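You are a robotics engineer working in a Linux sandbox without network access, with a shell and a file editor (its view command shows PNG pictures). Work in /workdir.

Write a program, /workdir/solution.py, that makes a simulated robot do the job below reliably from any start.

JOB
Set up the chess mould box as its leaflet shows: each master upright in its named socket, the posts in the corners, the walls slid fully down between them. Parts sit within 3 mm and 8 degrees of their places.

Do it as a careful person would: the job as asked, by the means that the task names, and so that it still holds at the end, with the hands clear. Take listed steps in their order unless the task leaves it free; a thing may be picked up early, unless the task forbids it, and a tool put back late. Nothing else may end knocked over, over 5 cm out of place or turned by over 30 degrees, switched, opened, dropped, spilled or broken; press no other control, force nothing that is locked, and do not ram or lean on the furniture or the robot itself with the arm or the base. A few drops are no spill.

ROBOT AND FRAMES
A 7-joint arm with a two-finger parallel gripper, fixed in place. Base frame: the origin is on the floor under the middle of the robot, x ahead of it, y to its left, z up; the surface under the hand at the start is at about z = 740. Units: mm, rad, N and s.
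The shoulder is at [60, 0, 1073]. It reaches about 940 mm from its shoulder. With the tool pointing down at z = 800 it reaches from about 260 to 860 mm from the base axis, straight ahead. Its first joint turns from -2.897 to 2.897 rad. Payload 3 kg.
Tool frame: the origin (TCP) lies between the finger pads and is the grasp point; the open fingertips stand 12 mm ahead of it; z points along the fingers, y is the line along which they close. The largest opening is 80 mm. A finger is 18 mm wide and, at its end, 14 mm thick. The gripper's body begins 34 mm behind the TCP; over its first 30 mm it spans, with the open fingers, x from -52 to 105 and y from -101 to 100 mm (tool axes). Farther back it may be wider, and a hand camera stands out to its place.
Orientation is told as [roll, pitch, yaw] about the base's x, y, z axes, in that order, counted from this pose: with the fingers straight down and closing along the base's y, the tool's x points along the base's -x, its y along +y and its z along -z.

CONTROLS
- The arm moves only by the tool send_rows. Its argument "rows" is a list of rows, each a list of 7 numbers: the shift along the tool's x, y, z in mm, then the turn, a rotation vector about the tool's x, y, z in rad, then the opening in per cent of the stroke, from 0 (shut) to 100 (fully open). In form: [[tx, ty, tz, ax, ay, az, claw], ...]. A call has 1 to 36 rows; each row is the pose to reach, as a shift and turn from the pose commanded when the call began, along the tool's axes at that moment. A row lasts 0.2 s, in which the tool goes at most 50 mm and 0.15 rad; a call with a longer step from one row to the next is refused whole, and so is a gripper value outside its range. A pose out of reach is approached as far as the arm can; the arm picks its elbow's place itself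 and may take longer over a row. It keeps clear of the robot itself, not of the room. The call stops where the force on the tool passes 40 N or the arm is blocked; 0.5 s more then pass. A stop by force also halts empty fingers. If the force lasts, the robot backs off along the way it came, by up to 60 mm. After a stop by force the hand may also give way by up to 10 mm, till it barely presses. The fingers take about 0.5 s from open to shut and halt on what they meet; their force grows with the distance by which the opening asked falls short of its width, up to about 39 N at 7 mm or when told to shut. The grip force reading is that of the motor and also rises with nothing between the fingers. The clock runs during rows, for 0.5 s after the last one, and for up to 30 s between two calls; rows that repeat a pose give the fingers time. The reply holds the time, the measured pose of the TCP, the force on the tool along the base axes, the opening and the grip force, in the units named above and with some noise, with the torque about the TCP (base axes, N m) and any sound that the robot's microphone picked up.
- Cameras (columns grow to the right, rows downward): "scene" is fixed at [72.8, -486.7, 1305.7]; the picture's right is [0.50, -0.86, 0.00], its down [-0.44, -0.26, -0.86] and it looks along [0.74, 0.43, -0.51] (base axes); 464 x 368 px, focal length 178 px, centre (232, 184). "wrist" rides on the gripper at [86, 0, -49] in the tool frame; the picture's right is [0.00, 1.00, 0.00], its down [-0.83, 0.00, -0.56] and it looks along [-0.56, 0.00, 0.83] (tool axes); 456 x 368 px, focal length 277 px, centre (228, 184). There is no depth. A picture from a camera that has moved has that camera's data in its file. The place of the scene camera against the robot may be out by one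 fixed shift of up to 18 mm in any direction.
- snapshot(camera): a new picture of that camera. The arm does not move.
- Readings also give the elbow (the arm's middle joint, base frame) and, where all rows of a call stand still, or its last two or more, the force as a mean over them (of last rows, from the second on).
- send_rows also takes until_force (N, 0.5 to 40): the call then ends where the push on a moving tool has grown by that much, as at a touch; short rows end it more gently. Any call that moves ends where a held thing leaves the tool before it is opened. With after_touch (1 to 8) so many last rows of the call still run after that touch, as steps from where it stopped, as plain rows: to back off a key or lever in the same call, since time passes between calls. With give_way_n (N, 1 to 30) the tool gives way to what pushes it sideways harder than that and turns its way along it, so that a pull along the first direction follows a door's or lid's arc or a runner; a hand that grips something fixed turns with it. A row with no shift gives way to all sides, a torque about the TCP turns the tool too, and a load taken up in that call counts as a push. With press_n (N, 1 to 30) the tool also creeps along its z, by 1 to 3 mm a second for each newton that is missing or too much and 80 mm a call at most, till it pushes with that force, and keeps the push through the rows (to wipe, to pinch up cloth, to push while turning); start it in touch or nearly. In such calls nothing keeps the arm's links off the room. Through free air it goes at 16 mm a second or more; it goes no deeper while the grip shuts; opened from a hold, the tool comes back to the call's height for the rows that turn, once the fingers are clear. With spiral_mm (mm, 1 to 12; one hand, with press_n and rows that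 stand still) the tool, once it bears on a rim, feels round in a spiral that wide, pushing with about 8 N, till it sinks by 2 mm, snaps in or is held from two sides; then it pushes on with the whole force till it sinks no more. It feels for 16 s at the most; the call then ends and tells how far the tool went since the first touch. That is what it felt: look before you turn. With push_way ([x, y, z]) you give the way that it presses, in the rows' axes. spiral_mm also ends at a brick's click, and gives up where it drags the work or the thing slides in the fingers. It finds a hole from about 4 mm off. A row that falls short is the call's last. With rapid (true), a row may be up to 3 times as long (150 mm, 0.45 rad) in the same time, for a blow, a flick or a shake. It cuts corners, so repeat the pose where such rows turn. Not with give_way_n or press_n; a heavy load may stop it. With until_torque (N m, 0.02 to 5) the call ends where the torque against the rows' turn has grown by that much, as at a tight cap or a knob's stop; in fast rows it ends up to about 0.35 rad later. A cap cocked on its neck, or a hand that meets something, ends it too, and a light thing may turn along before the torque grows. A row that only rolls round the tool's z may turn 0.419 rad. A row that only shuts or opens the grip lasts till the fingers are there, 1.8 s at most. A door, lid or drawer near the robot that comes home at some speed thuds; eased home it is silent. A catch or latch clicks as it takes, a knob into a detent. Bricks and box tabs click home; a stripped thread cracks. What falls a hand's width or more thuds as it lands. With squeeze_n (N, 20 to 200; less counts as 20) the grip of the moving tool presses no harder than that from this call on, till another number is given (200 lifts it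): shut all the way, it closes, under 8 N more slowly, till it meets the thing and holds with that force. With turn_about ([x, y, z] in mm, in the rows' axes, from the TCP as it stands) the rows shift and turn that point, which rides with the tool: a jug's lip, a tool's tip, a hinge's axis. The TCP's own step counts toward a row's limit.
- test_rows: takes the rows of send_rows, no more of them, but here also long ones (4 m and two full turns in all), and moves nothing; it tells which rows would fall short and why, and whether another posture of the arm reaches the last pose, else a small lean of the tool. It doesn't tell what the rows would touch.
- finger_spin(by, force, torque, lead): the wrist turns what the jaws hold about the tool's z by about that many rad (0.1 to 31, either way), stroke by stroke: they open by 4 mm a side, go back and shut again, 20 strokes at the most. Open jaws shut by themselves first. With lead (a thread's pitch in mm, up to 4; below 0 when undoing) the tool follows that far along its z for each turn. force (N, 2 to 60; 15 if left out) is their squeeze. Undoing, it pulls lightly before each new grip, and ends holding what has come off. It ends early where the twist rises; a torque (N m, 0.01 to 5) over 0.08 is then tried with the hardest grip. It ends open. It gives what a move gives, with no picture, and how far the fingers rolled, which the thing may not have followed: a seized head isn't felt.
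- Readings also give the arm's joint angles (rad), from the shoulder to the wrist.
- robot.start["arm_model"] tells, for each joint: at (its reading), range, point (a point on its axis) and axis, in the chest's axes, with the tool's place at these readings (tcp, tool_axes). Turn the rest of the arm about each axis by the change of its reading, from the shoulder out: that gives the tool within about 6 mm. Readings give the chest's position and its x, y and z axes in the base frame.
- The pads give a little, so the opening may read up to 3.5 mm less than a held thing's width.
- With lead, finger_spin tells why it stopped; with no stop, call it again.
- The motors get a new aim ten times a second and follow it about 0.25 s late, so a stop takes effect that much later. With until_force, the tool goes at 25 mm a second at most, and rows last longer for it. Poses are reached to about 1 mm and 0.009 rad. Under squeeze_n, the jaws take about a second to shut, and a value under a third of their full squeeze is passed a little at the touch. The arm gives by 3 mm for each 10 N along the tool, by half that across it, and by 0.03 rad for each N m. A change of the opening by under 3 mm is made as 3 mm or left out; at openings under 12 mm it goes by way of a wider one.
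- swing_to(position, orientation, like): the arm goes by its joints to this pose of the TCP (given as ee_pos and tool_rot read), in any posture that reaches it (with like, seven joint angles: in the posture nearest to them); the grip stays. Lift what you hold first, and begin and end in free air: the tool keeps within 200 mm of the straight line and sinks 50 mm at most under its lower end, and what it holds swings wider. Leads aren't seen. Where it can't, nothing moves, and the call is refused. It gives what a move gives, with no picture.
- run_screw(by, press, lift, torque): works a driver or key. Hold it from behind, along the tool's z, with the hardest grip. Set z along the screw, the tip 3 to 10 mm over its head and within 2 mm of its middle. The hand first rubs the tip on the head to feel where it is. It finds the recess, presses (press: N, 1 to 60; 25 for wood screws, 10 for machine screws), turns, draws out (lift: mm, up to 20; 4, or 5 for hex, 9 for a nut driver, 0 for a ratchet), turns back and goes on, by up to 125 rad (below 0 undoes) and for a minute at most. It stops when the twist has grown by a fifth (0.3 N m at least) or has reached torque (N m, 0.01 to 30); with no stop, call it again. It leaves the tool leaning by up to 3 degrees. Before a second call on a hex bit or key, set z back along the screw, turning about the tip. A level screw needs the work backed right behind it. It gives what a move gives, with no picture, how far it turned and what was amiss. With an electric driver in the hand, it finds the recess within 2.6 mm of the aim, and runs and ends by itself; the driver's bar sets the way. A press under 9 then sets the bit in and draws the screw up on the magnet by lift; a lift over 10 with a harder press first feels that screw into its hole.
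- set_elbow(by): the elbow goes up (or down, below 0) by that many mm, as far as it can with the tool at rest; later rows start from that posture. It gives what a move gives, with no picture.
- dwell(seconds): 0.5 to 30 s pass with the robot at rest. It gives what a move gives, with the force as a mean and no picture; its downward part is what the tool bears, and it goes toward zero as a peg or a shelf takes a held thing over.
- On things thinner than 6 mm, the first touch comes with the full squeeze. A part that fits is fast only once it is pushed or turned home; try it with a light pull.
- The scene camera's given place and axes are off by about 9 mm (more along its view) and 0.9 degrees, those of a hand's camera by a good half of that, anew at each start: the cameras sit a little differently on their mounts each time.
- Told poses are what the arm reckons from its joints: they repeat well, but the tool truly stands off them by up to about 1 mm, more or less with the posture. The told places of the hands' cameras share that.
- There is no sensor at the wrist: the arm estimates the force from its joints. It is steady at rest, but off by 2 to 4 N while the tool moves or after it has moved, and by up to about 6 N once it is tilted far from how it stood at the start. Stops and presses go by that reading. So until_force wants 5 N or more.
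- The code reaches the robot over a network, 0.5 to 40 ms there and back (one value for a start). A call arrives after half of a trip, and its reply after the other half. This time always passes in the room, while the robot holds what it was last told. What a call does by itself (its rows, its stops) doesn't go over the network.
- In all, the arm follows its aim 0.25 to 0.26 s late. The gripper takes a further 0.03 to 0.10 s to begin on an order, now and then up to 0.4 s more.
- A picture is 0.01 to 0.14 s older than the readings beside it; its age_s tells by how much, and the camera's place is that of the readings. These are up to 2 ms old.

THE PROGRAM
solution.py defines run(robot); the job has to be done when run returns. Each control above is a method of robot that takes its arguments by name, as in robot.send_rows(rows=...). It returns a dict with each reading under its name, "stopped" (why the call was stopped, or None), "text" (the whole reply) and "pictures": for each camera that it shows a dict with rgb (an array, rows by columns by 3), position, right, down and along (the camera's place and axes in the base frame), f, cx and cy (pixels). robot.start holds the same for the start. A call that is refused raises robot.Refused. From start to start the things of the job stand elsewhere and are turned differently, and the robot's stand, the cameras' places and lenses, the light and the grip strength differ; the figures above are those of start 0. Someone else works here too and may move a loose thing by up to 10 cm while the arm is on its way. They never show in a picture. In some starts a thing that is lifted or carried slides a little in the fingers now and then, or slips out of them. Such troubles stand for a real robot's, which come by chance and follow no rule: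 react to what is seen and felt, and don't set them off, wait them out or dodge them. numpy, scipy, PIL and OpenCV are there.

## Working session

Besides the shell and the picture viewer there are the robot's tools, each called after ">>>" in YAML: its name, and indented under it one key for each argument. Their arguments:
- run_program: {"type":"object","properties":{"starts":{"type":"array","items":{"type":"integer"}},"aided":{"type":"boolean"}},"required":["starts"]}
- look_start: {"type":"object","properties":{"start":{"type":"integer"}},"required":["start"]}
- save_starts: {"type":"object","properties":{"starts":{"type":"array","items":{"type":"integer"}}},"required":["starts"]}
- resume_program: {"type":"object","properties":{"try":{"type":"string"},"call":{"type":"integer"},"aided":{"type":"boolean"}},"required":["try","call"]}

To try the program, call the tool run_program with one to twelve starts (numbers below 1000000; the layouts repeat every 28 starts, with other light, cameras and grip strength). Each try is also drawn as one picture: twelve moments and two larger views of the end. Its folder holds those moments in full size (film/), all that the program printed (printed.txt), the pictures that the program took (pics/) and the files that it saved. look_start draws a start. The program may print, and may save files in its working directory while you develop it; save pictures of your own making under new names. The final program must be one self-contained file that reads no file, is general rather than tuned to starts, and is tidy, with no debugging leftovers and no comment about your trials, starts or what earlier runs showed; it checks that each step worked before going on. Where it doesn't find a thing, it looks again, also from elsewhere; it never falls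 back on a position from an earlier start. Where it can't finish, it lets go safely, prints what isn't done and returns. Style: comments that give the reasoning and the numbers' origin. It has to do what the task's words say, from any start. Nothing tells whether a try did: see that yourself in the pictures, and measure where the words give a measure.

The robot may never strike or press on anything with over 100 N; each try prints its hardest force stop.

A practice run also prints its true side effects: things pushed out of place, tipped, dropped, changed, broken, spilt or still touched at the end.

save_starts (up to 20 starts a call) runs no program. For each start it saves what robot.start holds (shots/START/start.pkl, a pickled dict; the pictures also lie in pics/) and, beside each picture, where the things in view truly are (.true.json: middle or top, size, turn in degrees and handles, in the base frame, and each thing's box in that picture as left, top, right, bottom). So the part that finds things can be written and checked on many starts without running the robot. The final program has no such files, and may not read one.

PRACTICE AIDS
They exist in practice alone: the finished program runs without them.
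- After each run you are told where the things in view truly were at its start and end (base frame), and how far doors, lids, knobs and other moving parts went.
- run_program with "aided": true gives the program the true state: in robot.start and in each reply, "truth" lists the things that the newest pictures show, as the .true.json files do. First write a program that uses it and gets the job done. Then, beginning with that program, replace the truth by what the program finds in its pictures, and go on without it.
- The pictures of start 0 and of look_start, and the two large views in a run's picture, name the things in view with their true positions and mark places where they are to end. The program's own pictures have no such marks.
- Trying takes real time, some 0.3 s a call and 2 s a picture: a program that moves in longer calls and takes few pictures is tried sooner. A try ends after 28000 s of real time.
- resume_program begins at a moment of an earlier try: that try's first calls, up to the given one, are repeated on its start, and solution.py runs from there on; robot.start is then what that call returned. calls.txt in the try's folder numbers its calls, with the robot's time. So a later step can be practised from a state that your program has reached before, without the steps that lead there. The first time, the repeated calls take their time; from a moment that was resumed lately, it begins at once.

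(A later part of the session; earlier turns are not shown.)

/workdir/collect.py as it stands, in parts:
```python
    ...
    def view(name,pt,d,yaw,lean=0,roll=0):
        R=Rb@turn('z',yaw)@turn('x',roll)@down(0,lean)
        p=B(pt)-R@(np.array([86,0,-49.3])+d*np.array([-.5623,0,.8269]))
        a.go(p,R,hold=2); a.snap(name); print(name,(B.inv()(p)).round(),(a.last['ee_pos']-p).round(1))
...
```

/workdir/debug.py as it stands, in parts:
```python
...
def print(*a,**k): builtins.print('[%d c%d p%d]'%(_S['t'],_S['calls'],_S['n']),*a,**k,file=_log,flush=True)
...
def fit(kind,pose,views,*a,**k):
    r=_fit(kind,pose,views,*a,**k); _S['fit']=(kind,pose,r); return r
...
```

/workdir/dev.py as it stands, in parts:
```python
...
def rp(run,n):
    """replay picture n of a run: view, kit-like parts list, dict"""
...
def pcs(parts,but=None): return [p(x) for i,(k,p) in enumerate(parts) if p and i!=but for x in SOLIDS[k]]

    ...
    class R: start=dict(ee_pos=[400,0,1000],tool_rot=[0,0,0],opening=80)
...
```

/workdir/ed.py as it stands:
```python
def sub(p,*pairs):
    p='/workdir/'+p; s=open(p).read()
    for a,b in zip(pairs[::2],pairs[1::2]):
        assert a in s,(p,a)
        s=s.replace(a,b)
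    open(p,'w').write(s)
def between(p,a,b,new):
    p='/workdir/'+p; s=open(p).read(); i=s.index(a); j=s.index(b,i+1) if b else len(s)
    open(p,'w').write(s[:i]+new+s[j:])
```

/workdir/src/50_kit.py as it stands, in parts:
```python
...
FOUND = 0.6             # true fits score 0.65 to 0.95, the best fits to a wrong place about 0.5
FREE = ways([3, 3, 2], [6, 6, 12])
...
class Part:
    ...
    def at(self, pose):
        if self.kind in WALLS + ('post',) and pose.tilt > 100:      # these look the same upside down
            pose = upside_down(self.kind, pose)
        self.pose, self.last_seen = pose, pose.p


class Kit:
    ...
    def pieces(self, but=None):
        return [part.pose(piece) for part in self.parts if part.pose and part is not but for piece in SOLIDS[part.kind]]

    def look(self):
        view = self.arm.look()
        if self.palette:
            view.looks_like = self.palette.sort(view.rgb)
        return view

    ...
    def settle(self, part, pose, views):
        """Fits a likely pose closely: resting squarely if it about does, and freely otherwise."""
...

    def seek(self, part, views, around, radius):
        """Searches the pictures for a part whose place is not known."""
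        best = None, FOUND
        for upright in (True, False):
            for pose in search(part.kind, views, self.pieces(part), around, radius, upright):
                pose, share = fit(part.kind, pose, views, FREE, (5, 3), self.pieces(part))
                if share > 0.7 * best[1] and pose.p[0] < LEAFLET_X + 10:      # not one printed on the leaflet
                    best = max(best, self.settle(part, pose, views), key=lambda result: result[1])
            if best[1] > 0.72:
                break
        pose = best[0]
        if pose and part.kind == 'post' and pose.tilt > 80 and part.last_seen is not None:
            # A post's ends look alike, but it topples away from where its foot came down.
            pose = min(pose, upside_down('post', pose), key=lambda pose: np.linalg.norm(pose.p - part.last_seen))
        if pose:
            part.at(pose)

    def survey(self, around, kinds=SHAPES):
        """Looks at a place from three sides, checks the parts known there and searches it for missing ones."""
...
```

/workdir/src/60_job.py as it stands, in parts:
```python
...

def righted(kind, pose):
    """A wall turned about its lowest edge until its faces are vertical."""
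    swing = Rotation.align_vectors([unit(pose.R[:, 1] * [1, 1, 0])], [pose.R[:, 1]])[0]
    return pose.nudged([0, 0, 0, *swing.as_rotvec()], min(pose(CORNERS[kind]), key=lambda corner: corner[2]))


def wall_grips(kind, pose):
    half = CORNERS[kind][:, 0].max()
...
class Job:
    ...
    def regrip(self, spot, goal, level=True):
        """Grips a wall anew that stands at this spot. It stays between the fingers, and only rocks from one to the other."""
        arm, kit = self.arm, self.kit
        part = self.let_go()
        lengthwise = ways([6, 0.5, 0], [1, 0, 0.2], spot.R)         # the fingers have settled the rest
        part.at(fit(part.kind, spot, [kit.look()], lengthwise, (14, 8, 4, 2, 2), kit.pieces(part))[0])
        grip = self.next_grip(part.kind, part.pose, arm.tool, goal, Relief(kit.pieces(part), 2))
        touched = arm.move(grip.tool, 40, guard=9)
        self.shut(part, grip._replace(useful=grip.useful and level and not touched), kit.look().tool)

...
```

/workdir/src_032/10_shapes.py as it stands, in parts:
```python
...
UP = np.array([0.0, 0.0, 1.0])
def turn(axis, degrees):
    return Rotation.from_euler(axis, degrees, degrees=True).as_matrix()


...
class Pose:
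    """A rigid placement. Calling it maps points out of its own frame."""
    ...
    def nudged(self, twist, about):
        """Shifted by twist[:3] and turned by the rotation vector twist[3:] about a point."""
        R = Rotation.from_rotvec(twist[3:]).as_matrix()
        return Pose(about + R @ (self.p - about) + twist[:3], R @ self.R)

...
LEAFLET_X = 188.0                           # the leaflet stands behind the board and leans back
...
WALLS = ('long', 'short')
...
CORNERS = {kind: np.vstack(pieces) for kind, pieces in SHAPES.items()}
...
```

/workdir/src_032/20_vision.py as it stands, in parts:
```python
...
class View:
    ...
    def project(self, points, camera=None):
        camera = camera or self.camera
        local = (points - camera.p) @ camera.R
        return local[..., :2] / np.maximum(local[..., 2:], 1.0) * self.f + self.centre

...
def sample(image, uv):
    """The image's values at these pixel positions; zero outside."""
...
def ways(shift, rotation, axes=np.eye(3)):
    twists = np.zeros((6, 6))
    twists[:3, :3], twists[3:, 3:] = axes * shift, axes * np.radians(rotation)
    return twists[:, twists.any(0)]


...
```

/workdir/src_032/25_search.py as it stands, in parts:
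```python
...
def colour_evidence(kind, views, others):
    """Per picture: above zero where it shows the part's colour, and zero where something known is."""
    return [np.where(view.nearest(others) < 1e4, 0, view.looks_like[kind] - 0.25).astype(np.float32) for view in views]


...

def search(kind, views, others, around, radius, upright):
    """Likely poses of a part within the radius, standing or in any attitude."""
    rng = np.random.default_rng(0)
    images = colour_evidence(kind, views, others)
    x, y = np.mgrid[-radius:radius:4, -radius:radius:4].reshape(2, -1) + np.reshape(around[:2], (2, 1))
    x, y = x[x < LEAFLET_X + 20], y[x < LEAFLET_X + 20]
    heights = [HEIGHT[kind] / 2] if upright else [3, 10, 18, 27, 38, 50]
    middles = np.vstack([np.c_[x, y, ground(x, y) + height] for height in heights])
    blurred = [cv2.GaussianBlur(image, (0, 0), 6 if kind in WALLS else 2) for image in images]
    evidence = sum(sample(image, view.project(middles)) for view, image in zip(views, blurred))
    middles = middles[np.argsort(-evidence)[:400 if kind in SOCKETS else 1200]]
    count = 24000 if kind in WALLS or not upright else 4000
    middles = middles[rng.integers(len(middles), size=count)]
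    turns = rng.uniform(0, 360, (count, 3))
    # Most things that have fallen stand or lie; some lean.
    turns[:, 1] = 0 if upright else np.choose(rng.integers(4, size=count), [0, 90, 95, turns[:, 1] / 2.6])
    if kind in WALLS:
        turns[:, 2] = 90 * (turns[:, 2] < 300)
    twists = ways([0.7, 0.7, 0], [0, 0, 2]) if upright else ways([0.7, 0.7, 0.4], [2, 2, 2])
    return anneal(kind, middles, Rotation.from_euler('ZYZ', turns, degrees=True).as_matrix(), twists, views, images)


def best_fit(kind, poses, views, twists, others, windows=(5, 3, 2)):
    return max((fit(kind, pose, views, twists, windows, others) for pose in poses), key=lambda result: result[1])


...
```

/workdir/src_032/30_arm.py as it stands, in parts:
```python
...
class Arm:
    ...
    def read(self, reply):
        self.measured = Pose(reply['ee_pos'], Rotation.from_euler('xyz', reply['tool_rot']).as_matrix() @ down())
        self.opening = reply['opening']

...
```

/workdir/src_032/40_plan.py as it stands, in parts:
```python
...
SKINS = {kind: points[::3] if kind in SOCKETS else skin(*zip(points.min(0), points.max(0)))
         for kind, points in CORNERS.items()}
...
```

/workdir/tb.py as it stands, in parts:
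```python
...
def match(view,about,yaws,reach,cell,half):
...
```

```bash
cd /workdir && cat dev.py sl.sh ed.py t3.py; ls runs | tail -30; grep -l REGRIP runs/*/log.txt
```

```text
import glob,pickle,time,json,sys
for _f in sorted(glob.glob('/workdir/src/[1-8]*.py')): exec(compile(open(_f).read(),_f,'exec'))
from PIL import Image
np.set_printoptions(suppress=True,precision=2,linewidth=170)
STARTS=[1,4,7,13,14,20,24,26]
def ld(s,n): return pickle.load(open(f'/workdir/runs/012_start{s}/{n}.pkl','rb'))
def true_frame(s):
    T=json.load(open(glob.glob(f'/workdir/shots/{s%28}/**/*scene.true.json',recursive=True)[0]))['things']
    ws=[t for t in T if 'wall' in t['name']]; psi=ws[0]['yaw']; O=np.mean([t['centre'] for t in ws],0)+turn('z',psi)@[0,242.5,0]; O[2]=765
    B=Pose(O,turn('z',psi))
    return B,[(next(k for k in COLOURS if k in t['name']),B.inv()*Pose([*t['centre'][:2],749],turn('z',t['yaw']))) for t in T if any(k in t['name'] for k in COLOURS)]
def draw(view,things,scale=1,hand=False):
    im=cv2.resize(view.rgb.astype(np.uint8),None,fx=scale,fy=scale,interpolation=cv2.INTER_CUBIC)
    for k,p in things:
        X=list(marks(view,k,p))[0]
        for u in (view.project(X)+.5)*scale-.5:
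            if abs(u).max()<5000: cv2.circle(im,tuple(np.rint(u).astype(int).tolist()),int(scale>2),(255,0,255),-1)
    if hand:
        for h in view.hand: cv2.polylines(im,[cv2.convexHull(np.rint((view.project(h)+.5)*scale-.5).astype(np.int32))],True,(0,255,255))
    return im[::-1,::-1]
def sheet(ims,cols,name='v/a.png'):
    ims=list(ims); ims+=[ims[0]*0]*(-len(ims)%cols)
    Image.fromarray(np.vstack([np.hstack(ims[i:i+cols]) for i in range(0,len(ims),cols)])).save('/workdir/'+name)
def setup(s):
    B,things=true_frame(s); b,c=[Pose(*p) for p in pickle.load(open('/workdir/cal.pkl','rb'))[s]]; F=(B*b).inv()
    def V(n):
        v=View(ld(s,n)['pictures']['wrist'],F,c,80 if n[0] in 'cmw' and len(n)==2 else 30 if n[:4] in('long','shor') else 44)
        if 'Palette' in globals() and n!='c2': v.looks_like=pal.sort(v.rgb)
        return v
    if 'Palette' in globals(): pal=Palette(V('c2'),Pose())
    return V,things
def mask(v,pieces):
    m=np.zeros(v.rgb.shape[:2],np.uint8)
    for p in pieces:
        if v.depth(p).min()>5: cv2.fillConvexPoly(m,cv2.convexHull(np.rint(v.project(p)).astype(np.int32)),1)
    return m
def rp(run,n):
    """replay picture n of a run: view, kit-like parts list, dict"""
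    d=pickle.load(open(sorted(glob.glob(f'/workdir/runs/{run}*/p{n:03d}.pkl'),key=len)[0],'rb'))
    v=View(d['pic'],Pose(*d['frame']),Pose(*d['corr']),d['opening'])
    if d['grey'] is not None:
        key=tuple(d['grey'])
        if key not in _pals:
            fake=View(d['pic']); fake.rgb=np.ones_like(fake.rgb)*d['grey']; fake.project=lambda p:np.zeros((len(p),2))+50
            _pals[key]=Palette(fake,Pose())
        v.looks_like=_pals[key].sort(v.rgb)
    parts=[(k,p and Pose(*p)) for k,p in d['parts']]
    return v,parts,d
_pals={}
def pcs(parts,but=None): return [p(x) for i,(k,p) in enumerate(parts) if p and i!=but for x in SOLIDS[k]]

def crop(v,things,pt,w=60,h=50,sc=4):
    im=draw(v,things,sc)[::-1,::-1]; u=(v.project(np.array([pt]))[0]*sc).astype(int)
    im=np.pad(im,((900,900),(900,900),(0,0))); u+=900
    return im[u[1]-h*sc:u[1]+h*sc,u[0]-w*sc:u[0]+w*sc][::-1,::-1]

def state(run,n):
    """an offline Job with the state saved with picture n"""
    class R: start=dict(ee_pos=[400,0,1000],tool_rot=[0,0,0],opening=80)
    v,parts,d=rp(run,n); job=Job(R); job.arm.frame=Pose(*d['frame']); job.arm.aim=job.arm.frame.inv()*Pose(*d['aim']); job.arm.opening=d['opening']; job.kit.base=Pose(*d['base'])
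    for q,(k,p) in zip(job.kit.parts,parts):
        if p: q.at(p)
    if d['held'] is not None: job.part=job.kit.parts[d['held']]; job.hold=Pose(*d['hold']); job.taken=job.arm.tool.R
    return job
def plan(job,part,goal,o=''):
    arm,kit,kind=job.arm,job.kit,part.kind; g=None; t=time.time()
    for step in range(9):
        g=g or job.grip_for(part,goal)
        if not g:
            rel=Relief(kit.pieces(part),2)
            pl=job.plan_drag(part,rel)
            if not pl: o+=' NODRAG'; break
            shift,tool=pl
            o+=' drag(%.0f,%.0f y%.0f t%.0f)'%(*shift[:2],arm.yaw(tool),180-tool.tilt); p=part.pose.shifted(shift); p=levelled(kind,p) if kind not in SOCKETS else p
            part.at(p.shifted(-Relief(kit.pieces(part),0).clearance(p(SKINS[kind]))*UP)); continue
        o+=' grip(y%.0f t%.0f%s)'%(arm.yaw(g.tool),180-g.tool.tilt,'' if g.useful else '!')
        if g.useful and stands(kind,part.pose): o+=' OK'; break
        pose=part.pose
        if g.then: pose=righted(kind,pose); g=g._replace(tool=g.then); o+='R'
        if kind in WALLS and pose.R[:,2]@g.tool.R[:,2]>.1: pose=upside_down(kind,pose)
        job.part=part; job.hold=g.tool.inv()*pose; job.taken=g.tool.R; arm.aim=arm.frame.inv()*g.tool; arm.opening=g.width
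        try: spot,first=job.leaning_place(goal) if g.width>70 else [job.resting_place(goal)]*2
        except Trouble: o+=' NOSPOT'; break
        r=job.route_to(first.shifted(6*UP)); tool=spot*job.hold.inv()
        o+=' ->(%.0f,%.0f t%.0f tool y%.0f t%.0f zmax%.0f)'%(*spot.p[:2],spot.tilt,arm.yaw(tool),180-tool.tilt,max((q*job.hold)(CORNERS[kind])[:,2].min() for q in r))
        part.at(spot if spot.tilt>30 else stood_up(spot)); g=job.next_grip(kind,part.pose,tool,goal,Relief(kit.pieces(part),2)) if on_faces(kind,spot,tool) else None
    return o+' %.0fs'%(time.time()-t)
#!/bin/bash
grep -v "hold True\|END\|  base\|WRIST\|as much as was asked\|SURVEY\|lower left -\?[01]\.\|   cross" runs/$1*/log.txt | sed -E 's/^\[[0-9]+ /[/; s/ +/ /g' | cut -c1-150 | sed -n "${2:-1},${3:-80}p"
def sub(p,*pairs):
    p='/workdir/'+p; s=open(p).read()
    for a,b in zip(pairs[::2],pairs[1::2]):
        assert a in s,(p,a)
        s=s.replace(a,b)
    open(p,'w').write(s)
def between(p,a,b,new):
    p='/workdir/'+p; s=open(p).read(); i=s.index(a); j=s.index(b,i+1) if b else len(s)
    open(p,'w').write(s[:i]+new+s[j:])
from dev import *
import collections
S=collections.defaultdict(list)
for run in sys.argv[1:]:
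 for dd in sorted(glob.glob(f'runs/{run}*')):
  for f in sorted(glob.glob(dd+'/p*.pkl')):
    n=int(f[-7:-4]); 
    if pickle.load(open(f,'rb'))['held'] is None: continue
    v,parts,d=rp(dd[5:]+'/',n) if 0 else rp(dd[5:],n)
    k=parts[d['held']][0]; e=v.tool*Pose(*d['hold']); F=Pose(*d['frame']); c=e([0,0,HEIGHT[k]/2])
    T=[t for t in d['truth'] or [] if k in t['name']]
    if not T: continue
    t=min(T,key=lambda t:np.linalg.norm(F(t['centre'])-c)); err=F(t['centre'])-c
    t0=time.time(); p,q=pose_in_hand(k,e,v,pcs(parts,d['held'])); t0=time.time()-t0
    foot=CORNERS[k][CORNERS[k][:,2]<1]; mv=np.linalg.norm(p(foot)-e(foot),axis=1).max()
    real=np.linalg.norm(err)>2.5
    if real or mv>2.5 or q<.45: print(dd[5:],n,k,'true',err,'t%s'%t['tilt'],'| mv %.1f q%.2f'%(mv,q),'left',F(t['centre'])-p([0,0,HEIGHT[k]/2]),'t%.0f'%p.tilt)
    else: S[k].append((mv,q,t0))
for k,a in S.items(): a=np.array(a); print(k,len(a),'mv max %.1f mean %.1f q min %.2f med %.2f t %.2f'%(a[:,0].max(),a[:,0].mean(),a[:,1].min(),np.median(a[:,1]),a[:,2].mean()))
025_start14
026_start14
027_start14
028_start100
028_start101
028_start102
028_start103
028_start104
028_start105
028_start106
028_start107
028_start108
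028_start109
029_start106
030_start106
031_start102
032_start110
032_start111
032_start112
032_start113
032_start114
032_start115
032_start116
032_start117
032_start118
032_start119
033_start113
034_start111
035_start113
036_start111
runs/034_start111/log.txt
runs/035_start113/log.txt
runs/036_start111/log.txt
```

```bash
cd /workdir && for r in 034_start111 035_start113 036_start111; do echo == $r; grep -B4 -A6 REGRIP runs/$r/log.txt | sed -E 's/^\[[0-9]+ /[/; s/ +/ /g' | cut -c1-140; done
```

```text
== 034_start111
[c1 p1] hold False q0.95 d[ 2.2 -0.5 -4.6] at [ -53. -257. -19.] (true-est [-2.3 0.8 3.1] y0 t0)
[c1 p1] SETDOWN [ -53.3 -257.4 -18.8] y-0.2 t1.0
[c2 p1] stop: stopped in row 3: the force on the tool changed by as much as was asked; th [0.2, 0.3, -0.7] 4.3
[c2 p1] lower left -4.3
[c2 p1] REGRIP [ -53.2 -257.1 -16. ] y-0.2 t0.0 True
[c8 p4] regripped True 4.7 yaw -0 tilt 0 (true-est [-1.2 0.1 0.2] y0 t0)
[c8 p4] catch True
[c10 p5] hold True q0.96 d[ 0.6 -0.1 0. ] at [ -53. -257. 2.] (true-est [-1.9 0.9 0.4] y0 t0)
[c12 p6] hold True q0.96 d[ 0.6 -0.1 0. ] at [-107. -243. 2.] (true-est [-2. 0.8 0.2] y0 t0)
[c15 p7] hold True q0.96 d[ 0.6 -0.1 0. ] at [-159. -228. -11.] (true-est [-2.3 0.6 0.9] y0 t0)
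[c17 p8] hold True q0.96 d[ 0.6 -0.1 0. ] at [-161. -169. -10.] (true-est [-1.4 0.3 0.2] y0 t0)
--
[c195 p75] hold False q0.95 d[-0.9 -0.3 -2. ] at [ -1. 116. -17.] (true-est [-4.5 0.9 1.1] y0 t1)
[c195 p75] SETDOWN [ -0.7 116.4 -16.8] y0.0 t0.5
[c196 p75] stop: stopped in row 4: the force on the tool changed by as much as was asked; th [0.3, 0.4, -1.0] 4.7
[c196 p75] lower left -1.7
[c196 p75] REGRIP [ -0.5 117.2 -16. ] y0.1 t0.0 True
[c202 p78] regripped True 4.7 yaw 0 tilt 0 (true-est [-2.1 -0.1 0.2] y0 t0)
[c202 p78] catch True
[c204 p79] hold True q0.96 d[-2.7 -0.4 0.1] at [ -2. 117. 2.] (true-est [-1.6 0.4 -0.4] y0 t0)
[c206 p80] hold True q0.96 d[-2.7 -0.4 0.1] at [ -0. 118. 2.] (true-est [-1.3 0.4 0.1] y0 t0)
[c208 p81] hold True q0.96 d[-2.7 -0.4 0.1] at [ -0. 104. 5.] (true-est [-1.4 0.9 -0.3] y0 t6)
[c210 p82] hold True q0.96 d[-2.7 -0.4 0.1] at [ -0. 100. 45.] (true-est [-1.8 -0. -0.1] y0 t6)
== 035_start113
[c135 p53] hold True q0.69 d[-0. -0. 0.5] at [-124. 136. 41.] (true-est [-1.5 -1.5 0. ] y172 t90)
[c137 p54] hold True q0.70 d[-0.1 -0.1 1.4] at [-119. 129. 40.] (true-est [-1.5 -1.5 -0. ] y-165 t90)
[c138 p54] stop: stopped in row 6: the force on the tool changed by as much as was asked; th [1.5, 0.9, 2.3] 4.8
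[c138 p54] lower left 0.1
[c138 p54] REGRIP [-120. 128. 34.5] y33.9 t90.0 True
[c143 p56] regripped False 4.8 yaw 40 tilt 48 (true-est [-0.8 -0.9 -0.2] y-88 t90)
[c143 p56] SETDOWN [-120.1 128.1 34.5] y130.0 t90.0
[c143 p56] catch False
[c143 p56] spot [-168. 116. -25.] y79.7 t0.0 tool yaw 80 tilt 42
[c145 p57] hold True q0.98 d[-0.1 0.1 -0. ] at [-120. 128. 40.] (true-est [-1. -0.8 -0.1] y10 t90)
[c147 p58] hold True q0.98 d[-0.1 0.1 -0. ] at [-162. 116. 40.] (true-est [-1.1 -1.6 0.1] y7 t90)
--
[c156 p61] hold True q0.98 d[-0.1 0.1 -0. ] at [-147. 171. 15.] (true-est [-0. -0.7 -1.1] y0 t0)
[c159 p62] hold True q0.98 d[-0.1 0.1 -0. ] at [-168. 116. 12.] (true-est [-0.8 -0.9 -0.9] y0 t0)
[c160 p62] stop: stopped in row 20: the force on the tool changed by as much as was asked; t [0.8, 1.6, -0.2] 4.8
[c160 p62] lower left 1.6
[c160 p62] REGRIP [-168. 116. -25.] y79.7 t0.0 True
[c166 p65] regripped True 4.8 yaw 80 tilt 0 (true-est [-0.6 -1. -0.1] y0 t0)
[c168 p66] hold True q0.86 d[0.2 2.2 0.1] at [-169. 117. 0.] (true-est [-0.2 -1.2 -0.1] y0 t0)
[c171 p67] hold True q0.86 d[0.2 2.2 0.1] at [-120. 158. -1.] (true-est [-0.9 -1.1 0.7] y0 t0)
[c173 p68] hold True q0.86 d[0.2 2.2 0.1] at [-118. 157. -0.] (true-est [-0.7 -0.6 0.4] y0 t0)
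[c175 p69] hold True q0.86 d[0.2 2.2 0.1] at [-118. 156. -0.] (true-est [-0.8 -0.1 0.3] y0 t0)
[c178 p70] hold True q0.86 d[0.2 2.2 0.1] at [-66. 144. 0.] (true-est [-1.1 -0.2 0.1] y0 t0)
== 036_start111
[c31 p14] hold True q0.89 d[ 1. -0.6 0.2] at [-127. -263. 1.] (true-est [-1.1 -1.5 1.3] y179 t0)
[c35 p15] hold True q0.89 d[ 1. -0.6 0.2] at [ -85. -256. -10.] (true-est [-0.5 -0.9 1.5] y-179 t1)
[c36 p15] stop: stopped in row 7: the force on the tool changed by as much as was asked; th [0.2, -0.5, 0.6] 4.7
[c36 p15] lower left -1.1
[c36 p15] REGRIP [ -84. -256. -16.] y-100.1 t0.0 True
[c42 p18] regripped True 4.7 yaw 80 tilt 0 (true-est [-0.8 -2.3 -0. ] y-179 t0)
[c44 p19] hold True q0.95 d[0.3 0.4 0. ] at [ -84. -256. -10.] (true-est [-1.2 -1.6 -0.2] y-179 t0)
[c46 p20] hold True q0.95 d[0.3 0.4 0. ] at [-110. -229. -10.] (true-est [-0.5 -2.4 0.3] y-179 t0)
[c48 p21] hold True q0.98 d[-0.3 -1.4 3.1] at [-135. -204. -11.] (true-est [-0.5 -2.1 -0. ] y-179 t0)
[c50 p22] hold True q0.96 d[-0.3 -1.4 3.1] at [-129. -147. -10.] (true-est [-1.3 -2.4 0.4] y-179 t0)
[c53 p23] hold True q0.95 d[-0.3 -1.5 2.9] at [-124. -91. -2.] (true-est [-1.5 -2.4 0.1] y-179 t0)
--
[c68 p29] hold True q0.98 d[0. 0. 4.8] at [-94. 189. -10.] (true-est [-1.4 -1.8 2.5] y-179 t1)
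[c69 p30] hold True q0.98 d[0. 0. 4.8] at [-94. 189. -10.] (true-est [-1.4 -1.8 2.5] y-179 t1)
[c70 p30] stop: stopped in row 7: the force on the tool changed by as much as was asked; th [-0.2, -0.2, -0.6] 4.7
[c70 p30] lower left -1.3
[c70 p30] REGRIP [-96. 188. -16.] y-100.1 t0.0 True
[c76 p33] regripped True 4.7 yaw 80 tilt 0 (true-est [ -2.7 -13.9 0.6] y179 t0)
[c78 p34] the long has moved in the fingers
[c78 p34] hold False q0.72 d[-1.3 -7.9 -4.3] at [-93. 203. -15.] (true-est [ -2.8 -14.8 6.8] y-179 t0)
[c78 p34] SETDOWN [-92.5 203.5 -15.3] y-100.1 t2.8
[c79 p34] lower left -7.5
[c79 p34] REGRIP [-92.6 203.5 -16. ] y-100.1 t0.0 True
[c85 p37] regripped True 4.7 yaw 80 tilt 0 (true-est [-1.3 -1.5 0.1] y179 t0)
[c85 p37] catch True
[c87 p38] hold True q0.88 d[ -2.2 -15.4 0. ] at [-96. 188. 2.] (true-est [-1.2 -0.9 0.5] y179 t0)
[c89 p39] hold True q0.95 d[-0.2 -1.7 2.9] at [-49. 187. 1.] (true-est [-0.6 -1.1 0.8] y179 t0)
[c91 p40] hold True q0.95 d[-0.2 -1.7 2.9] at [ -3. 187. 2.] (true-est [-1.1 -1.1 0.5] y179 t0)
[c93 p41] hold True q0.95 d[-0.2 -1.7 2.9] at [ 43. 188. 2.] (true-est [-0.7 -0.3 0.4] y179 t0)
--
[c144 p60] hold False q0.92 d[-2.8 0. 2.1] at [ 4. -328. -2.] (true-est [-5.7 1.2 -1.9] y0 t0)
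[c144 p60] SETDOWN [ 3.8 -327.7 -1.8] y0.1 t1.8
[c145 p60] stop: stopped in row 4: the force on the tool changed by as much as was asked; th [-0.7, 0.3, -1.4] 4.7
[c145 p60] lower left 11.2
[c145 p60] REGRIP [ 4.2 -326.7 -4.8] y0.1 t0.0 False
[c150 p62] regripped False 4.7 yaw -0 tilt 10 (true-est [ 3. -1.2 -10.8] y0 t4)
[c150 p62] catch True
[c150 p62] SETDOWN [ -3.3 -326. -4.8] y-0.1 t2.1
[c150 p62] catch False
[c150 p62] spot [ -12. -364. -16.] y-0.1 t0.0 tool yaw -0 tilt 10
[c152 p63] the long has moved in the fingers
[c152 p63] hold False q0.91 d[-0.7 0.1 -6.8] at [ 2. -326. -10.] (true-est [-2.4 1.3 1.1] y0 t0)
[c152 p63] SETDOWN [ 2.3 -326.1 -9.8] y-0.1 t0.6
[c153 p63] stop: stopped in row 6: the force on the tool changed by as much as was asked; th [-0.3, 0.3, 0.5] 4.7
[c153 p63] lower left -1.1
[c153 p63] REGRIP [ 2.5 -326.1 -16. ] y0.0 t0.0 True
[c159 p66] regripped True 4.7 yaw -0 tilt 10 (true-est [-2.4 0.9 0.1] y0 t0)
[c159 p66] catch True
[c161 p67] hold True q0.95 d[-0.7 0. 0. ] at [ 2. -327. 2.] (true-est [-1.3 0.9 -0.1] y0 t0)
[c163 p68] hold True q0.95 d[-0.7 0. 0. ] at [ -31. -296. 3.] (true-est [-1.6 1.1 0.4] y0 t0)
[c165 p69] hold True q0.95 d[-0.7 0. 0. ] at [ -63. -265. 2.] (true-est [-1.9 1. -0. ] y0 t0)
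[c167 p70] hold True q0.95 d[-0.7 0. 0. ] at [ -69. -282. 3.] (true-est [-1.2 1.9 0.4] y0 t0)
```

```bash
cd /workdir && cat > t5.py <<'EOF'
from dev import *
import re
for run in sorted(glob.glob('runs/0[3-9]*/log.txt')):
  for l in open(run):
    m=re.match(r'\[\d+ c\d+ p(\d+)\] REGRIP \[(.*)\] y(\S+) t(\S+)',l)
    if not m or float(m[4])>20: continue
    name=run.split('/')[1]; n=int(m[1])+1
    spot=Pose([float(x) for x in m[2].split()],turn('z',float(m[3])))
    v,parts,d=rp(name,n); F=Pose(*d['frame'])
    i=min((i for i,(k,p) in enumerate(parts) if p and k in WALLS),key=lambda i:np.linalg.norm(parts[i][1].p-spot.p)); k=parts[i][0]
    t=min([t for t in d['truth'] if k in t['name']],key=lambda t:np.linalg.norm(F(t['centre'])-spot([0,0,39])))
    e=lambda p:spot.R.T@(F(t['centre'])-p([0,0,39]))
    others=pcs(parts,i)
    a,qa=fit(k,spot,[v],ways([6,.5,0],[1,0,.2],spot.R),(14,8,4,2,2),others)
    b,qb=fit(k,spot,[v],ways([6,.5,0],[4,0,.2],spot.R),(14,8,4,2,2),others,spot.p)
    fits=[fit(k,spot*Pose([dx,0,0],turn('x',r)),[v],ways([3,.5,0],[1.5,0,.2],spot.R),(5,3,2),others,spot.p) for dx in(-12,-6,0,6,12) for r in (-4,-2,0,2,4)]
    c,qc=max(fits,key=lambda r:r[1])
    print(name,n,k,'t',t['tilt'],'spot',e(spot).round(1),'| old',e(a).round(1),'%.2f'%qa,'| rock',e(b).round(1),'%.2f'%qb,'| multi',e(c).round(1),'%.2f t%.1f'%(qc,c.tilt))
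EOF
python3 t5.py
```

```text
034_start111 2 long t 0 spot [-1.   1.3  0.3] | old [-1.6  1.4  0.3] 0.96 | rock [-1.6  1.4  0.3] 0.96 | multi [-1.4  1.4  0.3] 0.97 t0.0
034_start111 76 short t 3 spot [-3.8  2.5  0.3] | old [-1.2  0.7  0.3] 0.96 | rock [-1.2  0.7  0.4] 0.96 | multi [-1.2  0.7  0.4] 0.96 t3.2
035_start113 63 short t 3 spot [-0.9 -1.5  0.2] | old [-3.1  0.4  0.2] 0.86 | rock [-3.1  0.4  0.3] 0.85 | multi [-3.2  0.4  0.3] 0.85 t3.1
036_start111 16 long t 1 spot [ 2.  -0.2  0.3] | old [2.5 0.  0.3] 0.95 | rock [2.5 0.1 0.3] 0.95 | multi [2.3 0.1 0.3] 0.96 t0.6
036_start111 31 long t 4 spot [1.4 2.8 0.4] | old [12.7  1.3  0.4] 0.45 | rock [14.1  0.7  0.4] 0.51 | multi [-0.2 -0.8  0.5] 0.90 t3.9
036_start111 35 long t 0 spot [17.8 -0.6  0.4] | old [ 2.3 -1.2  0.4] 0.88 | rock [ 2.3 -1.2  0.4] 0.88 | multi [ 2.3 -1.2  0.4] 0.89 t0.0
036_start111 61 long t 4 spot [ -3.9  -0.5 -10.9] | old [  3.6   0.3 -10.9] 0.64 | rock [  3.6   0.3 -10.9] 0.65 | multi [  0.2   1.5 -10.8] 0.73 t4.0
036_start111 64 long t 0 spot [-2.9  1.1  0.3] | old [-2.2  0.8  0.3] 0.95 | rock [-2.2  0.7  0.3] 0.95 | multi [-2.2  0.7  0.3] 0.95 t0.4
```

```bash
cd /workdir && python3 - <<'EOF'
from ed import *
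sub('src/60_job.py','''        lengthwise = ways([6, 0.5, 0], [1, 0, 0.2], spot.R)         # the fingers have settled the rest
        part.at(fit(part.kind, spot, [kit.look()], lengthwise, (14, 8, 4, 2, 2), kit.pieces(part))[0])
''','''        along, foot = np.cross(spot.R[:, 1], UP), lowest_corner(part.kind, spot)
        poses = [spot.nudged([*shift * along, *np.radians(rock) * along], foot)
                 for shift in range(-12, 13, 6) for rock in range(-4, 5, 2)]
        twists = ways([3, 0.5, 0], [1, 0, 0.2], np.c_[along, spot.R[:, 1], UP])
        part.at(best_fit(part.kind, poses, [kit.look()], twists, kit.pieces(part))[0])
''','''def righted(kind, pose):''','''def lowest_corner(kind, pose):
    return min(pose(CORNERS[kind]), key=lambda corner: corner[2])


def righted(kind, pose):''','''min(pose(CORNERS[kind]), key=lambda corner: corner[2]))


def wall_grips''','''lowest_corner(kind, pose))


def wall_grips''')
EOF
cat > t6.py <<'EOF'
from dev import *
import re
for run in sorted(glob.glob('runs/0[2-9]*/log.txt')):
  if int(run[5:8])<28: continue
  L=open(run).read().split('\n'); name=run.split('/')[1]
  for l in L:
    m=re.match(r'\[\d+ c\d+ p(\d+)\]    seek (long|short) \[(.*?)\] y(\S+) t(\S+)(.*)',l)
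    if not m: continue
    n=int(m[1]); p0=np.array([float(x) for x in m[3].split()])
    try:
        _,parts,_=rp(name,n+1); views=[rp(name,j)[0] for j in (n-2,n-1,n)]
    except Exception as e: print(name,n,'?'); continue
    c=[i for i,(k,p) in enumerate(parts) if k==m[2] and p and np.linalg.norm(p.p-p0)<2]
    if not c: print(name,n,'gone',m[6]); continue
    i=c[0]; k,p=parts[i]
    ims=colour_evidence(k,views,pcs(parts,i))
    nov=[np.mean(sample(im,v.project(p(SKINS[k])))>0) for im,v in zip(ims,views)]
    print(name,n,k,p0,'t',m[5],np.round(nov,2),m[6])
EOF
python3 t6.py
```

```text
028_start108 210 short [   0.1 -215.3  -16. ] t 0.1 [0.62 0.86 0.94]   (true-est [-0.   0.3  0.3] y0 t0)
028_start108 228 short [-215.8   17.8  -25. ] t 1.0 [0.   0.77 0.85]   (true-est [-0.2  1.6  0.4] y0 t0)
032_start111 130 short [ -85.2 -251.9  -18.2] t 28.4 [0.98 0.89 0.98]   (true-est [85.4 22.1  7.1] y179 t6)
032_start111 141 long [  51.4 -218.   -15.6] t 90.0 [0.   0.62 0.5 ]   (true-est [-73.  -15.8  32.9] y90 t33)
032_start113 184 short [ -78.9 -196.6  -13.5] t 90.0 [0.96 0.86 0.92]   (true-est [-1.5 -0.3 -0.4] y179 t90)
032_start113 233 short [-21.9 168.  -13.5] t 90.0 [0.99 0.95 0.99]   (true-est [-1.2  0.6 -0.3] y0 t90)
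032_start113 266 short [-165.8  114.9  -13.5] t 90.0 [0.95 0.93 0.94]   (true-est [-0.5 -0.4 -0.3] y0 t90)
032_start113 282 short [-208.8  124.3  -19.5] t 86.2 [0.94 0.89 0.88]   (true-est [-0.8 -1.  -0.8] y0 t84)
032_start113 292 short [-147.3  125.7  -22.5] t 90.0 [0.86 0.81 0.84]   (true-est [-0.3  0.1 -0.3] y179 t90)
032_start113 302 short [-192.5  138.2  -22.5] t 90.0 [0.82 0.62 0.84]   (true-est [ 0.3 -0.2 -0.2] y179 t90)
032_start113 318 short [-312.1  157.4  -22.5] t 90.0 [0.85 0.62 0.84]   (true-est [-0.3 -0.7 -0.2] y0 t90)
035_start113 3 short [ 59.9 -21.3   0. ] t 2.4 [0. 0. 0.]   (true-est [-58.2 -60.6   0.1] y-89 t0)
035_start113 9 short [59.2 10.3  0. ] t 1.7 [0. 0. 0.]   (true-est [-58.  -92.2   0.1] y-89 t0)
035_start113 16 short [65.7  5.2 -0.3] t 6.2 [0. 0. 0.]   (true-est [-61.4 -86.9   0.7] y89 t0)
035_start113 21 short [-53.5  -8.    0. ] t 1.1 [0. 0. 0.]   (true-est [ 54.3 -73.9   0.1] y90 t0)
035_start113 27 short [-270.4  144.3  -22.5] t 90.0 [0.3  0.44 0.27]   (true-est [ 0.5 -0.3 -0.2] y0 t90)
036_start111 8 long [ -58.7 -256.1  -16. ] t 32.7 [0.33 0.81 0.44]   (true-est [-1.6  1.2  0.5] y179 t33)
```

```bash
cd /workdir && python3 - <<'EOF'
from ed import *
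between('src/50_kit.py','    def seek(self','        pose = best[0]','''    def seek(self, part, views, around, radius):
        """Searches the pictures for a part whose place is not known."""
        kind, others, best = part.kind, self.pieces(part), (None, FOUND)
        images = colour_evidence(kind, views, others)

        def is_new(pose):
            """Not a part that is printed on the leaflet, nor a piece of a wall that is known already."""
            fresh = [sample(image, view.project(pose(SKINS[kind]))) > 0 for view, image in zip(views, images)]
            return pose.p[0] < LEAFLET_X + 10 and (kind not in WALLS or np.mean(fresh) > 0.15)

        for upright in (True, False):
            for pose in search(kind, views, images, around, radius, upright):
                pose, share = fit(kind, pose, views, FREE, (5, 3), others)
                if share > 0.7 * best[1] and is_new(pose):
                    best = max(best, self.settle(part, pose, views), key=lambda result: result[1])
            if best[1] > 0.72:
                break
''')
sub('src/50_kit.py',"if pose and part.kind == 'post' and pose.tilt > 80","if pose and kind == 'post' and pose.tilt > 80")
sub('src/25_search.py','def search(kind, views, others, around','def search(kind, views, images, around','''    images = colour_evidence(kind, views, others)
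    x, y = np.mgrid''','''    x, y = np.mgrid''')
EOF
grep -n "search(" src/*.py *.py | grep -v solution | head; ./build.sh debug.py && cp -r src src_037
```

```text
src/25_search.py:103:def search(kind, views, images, around, radius, upright):
src/30_arm.py:83:            row = int(re.search(r'row (\d+)', stop).group(1))
src/50_kit.py:232:            for pose in search(kind, views, images, around, radius, upright):
plan0.py:42:    def search(free, c):
plan0.py:51:        (da, pa), (db, pb) = search(fa, ca), search(fb, cb)
t9.py:11:        oth=P(known); p,q=best_fit(k,search(k,views,oth,(0,235),190,True),views,FLAT,oth); known.append((k,p))
t9.py:15:    q=[best_fit(k,search(k,views,P(known),(0,235),190,False),views,FLAT,P(known))[1] for k in('king','pawn','post')]
x4.py:8:        m=re.search(r'PICK (\w+)',l)
x4.py:10:        m=re.search(r'p(\d+)\]\s+gripped .* q([\d.]+)',l)
```

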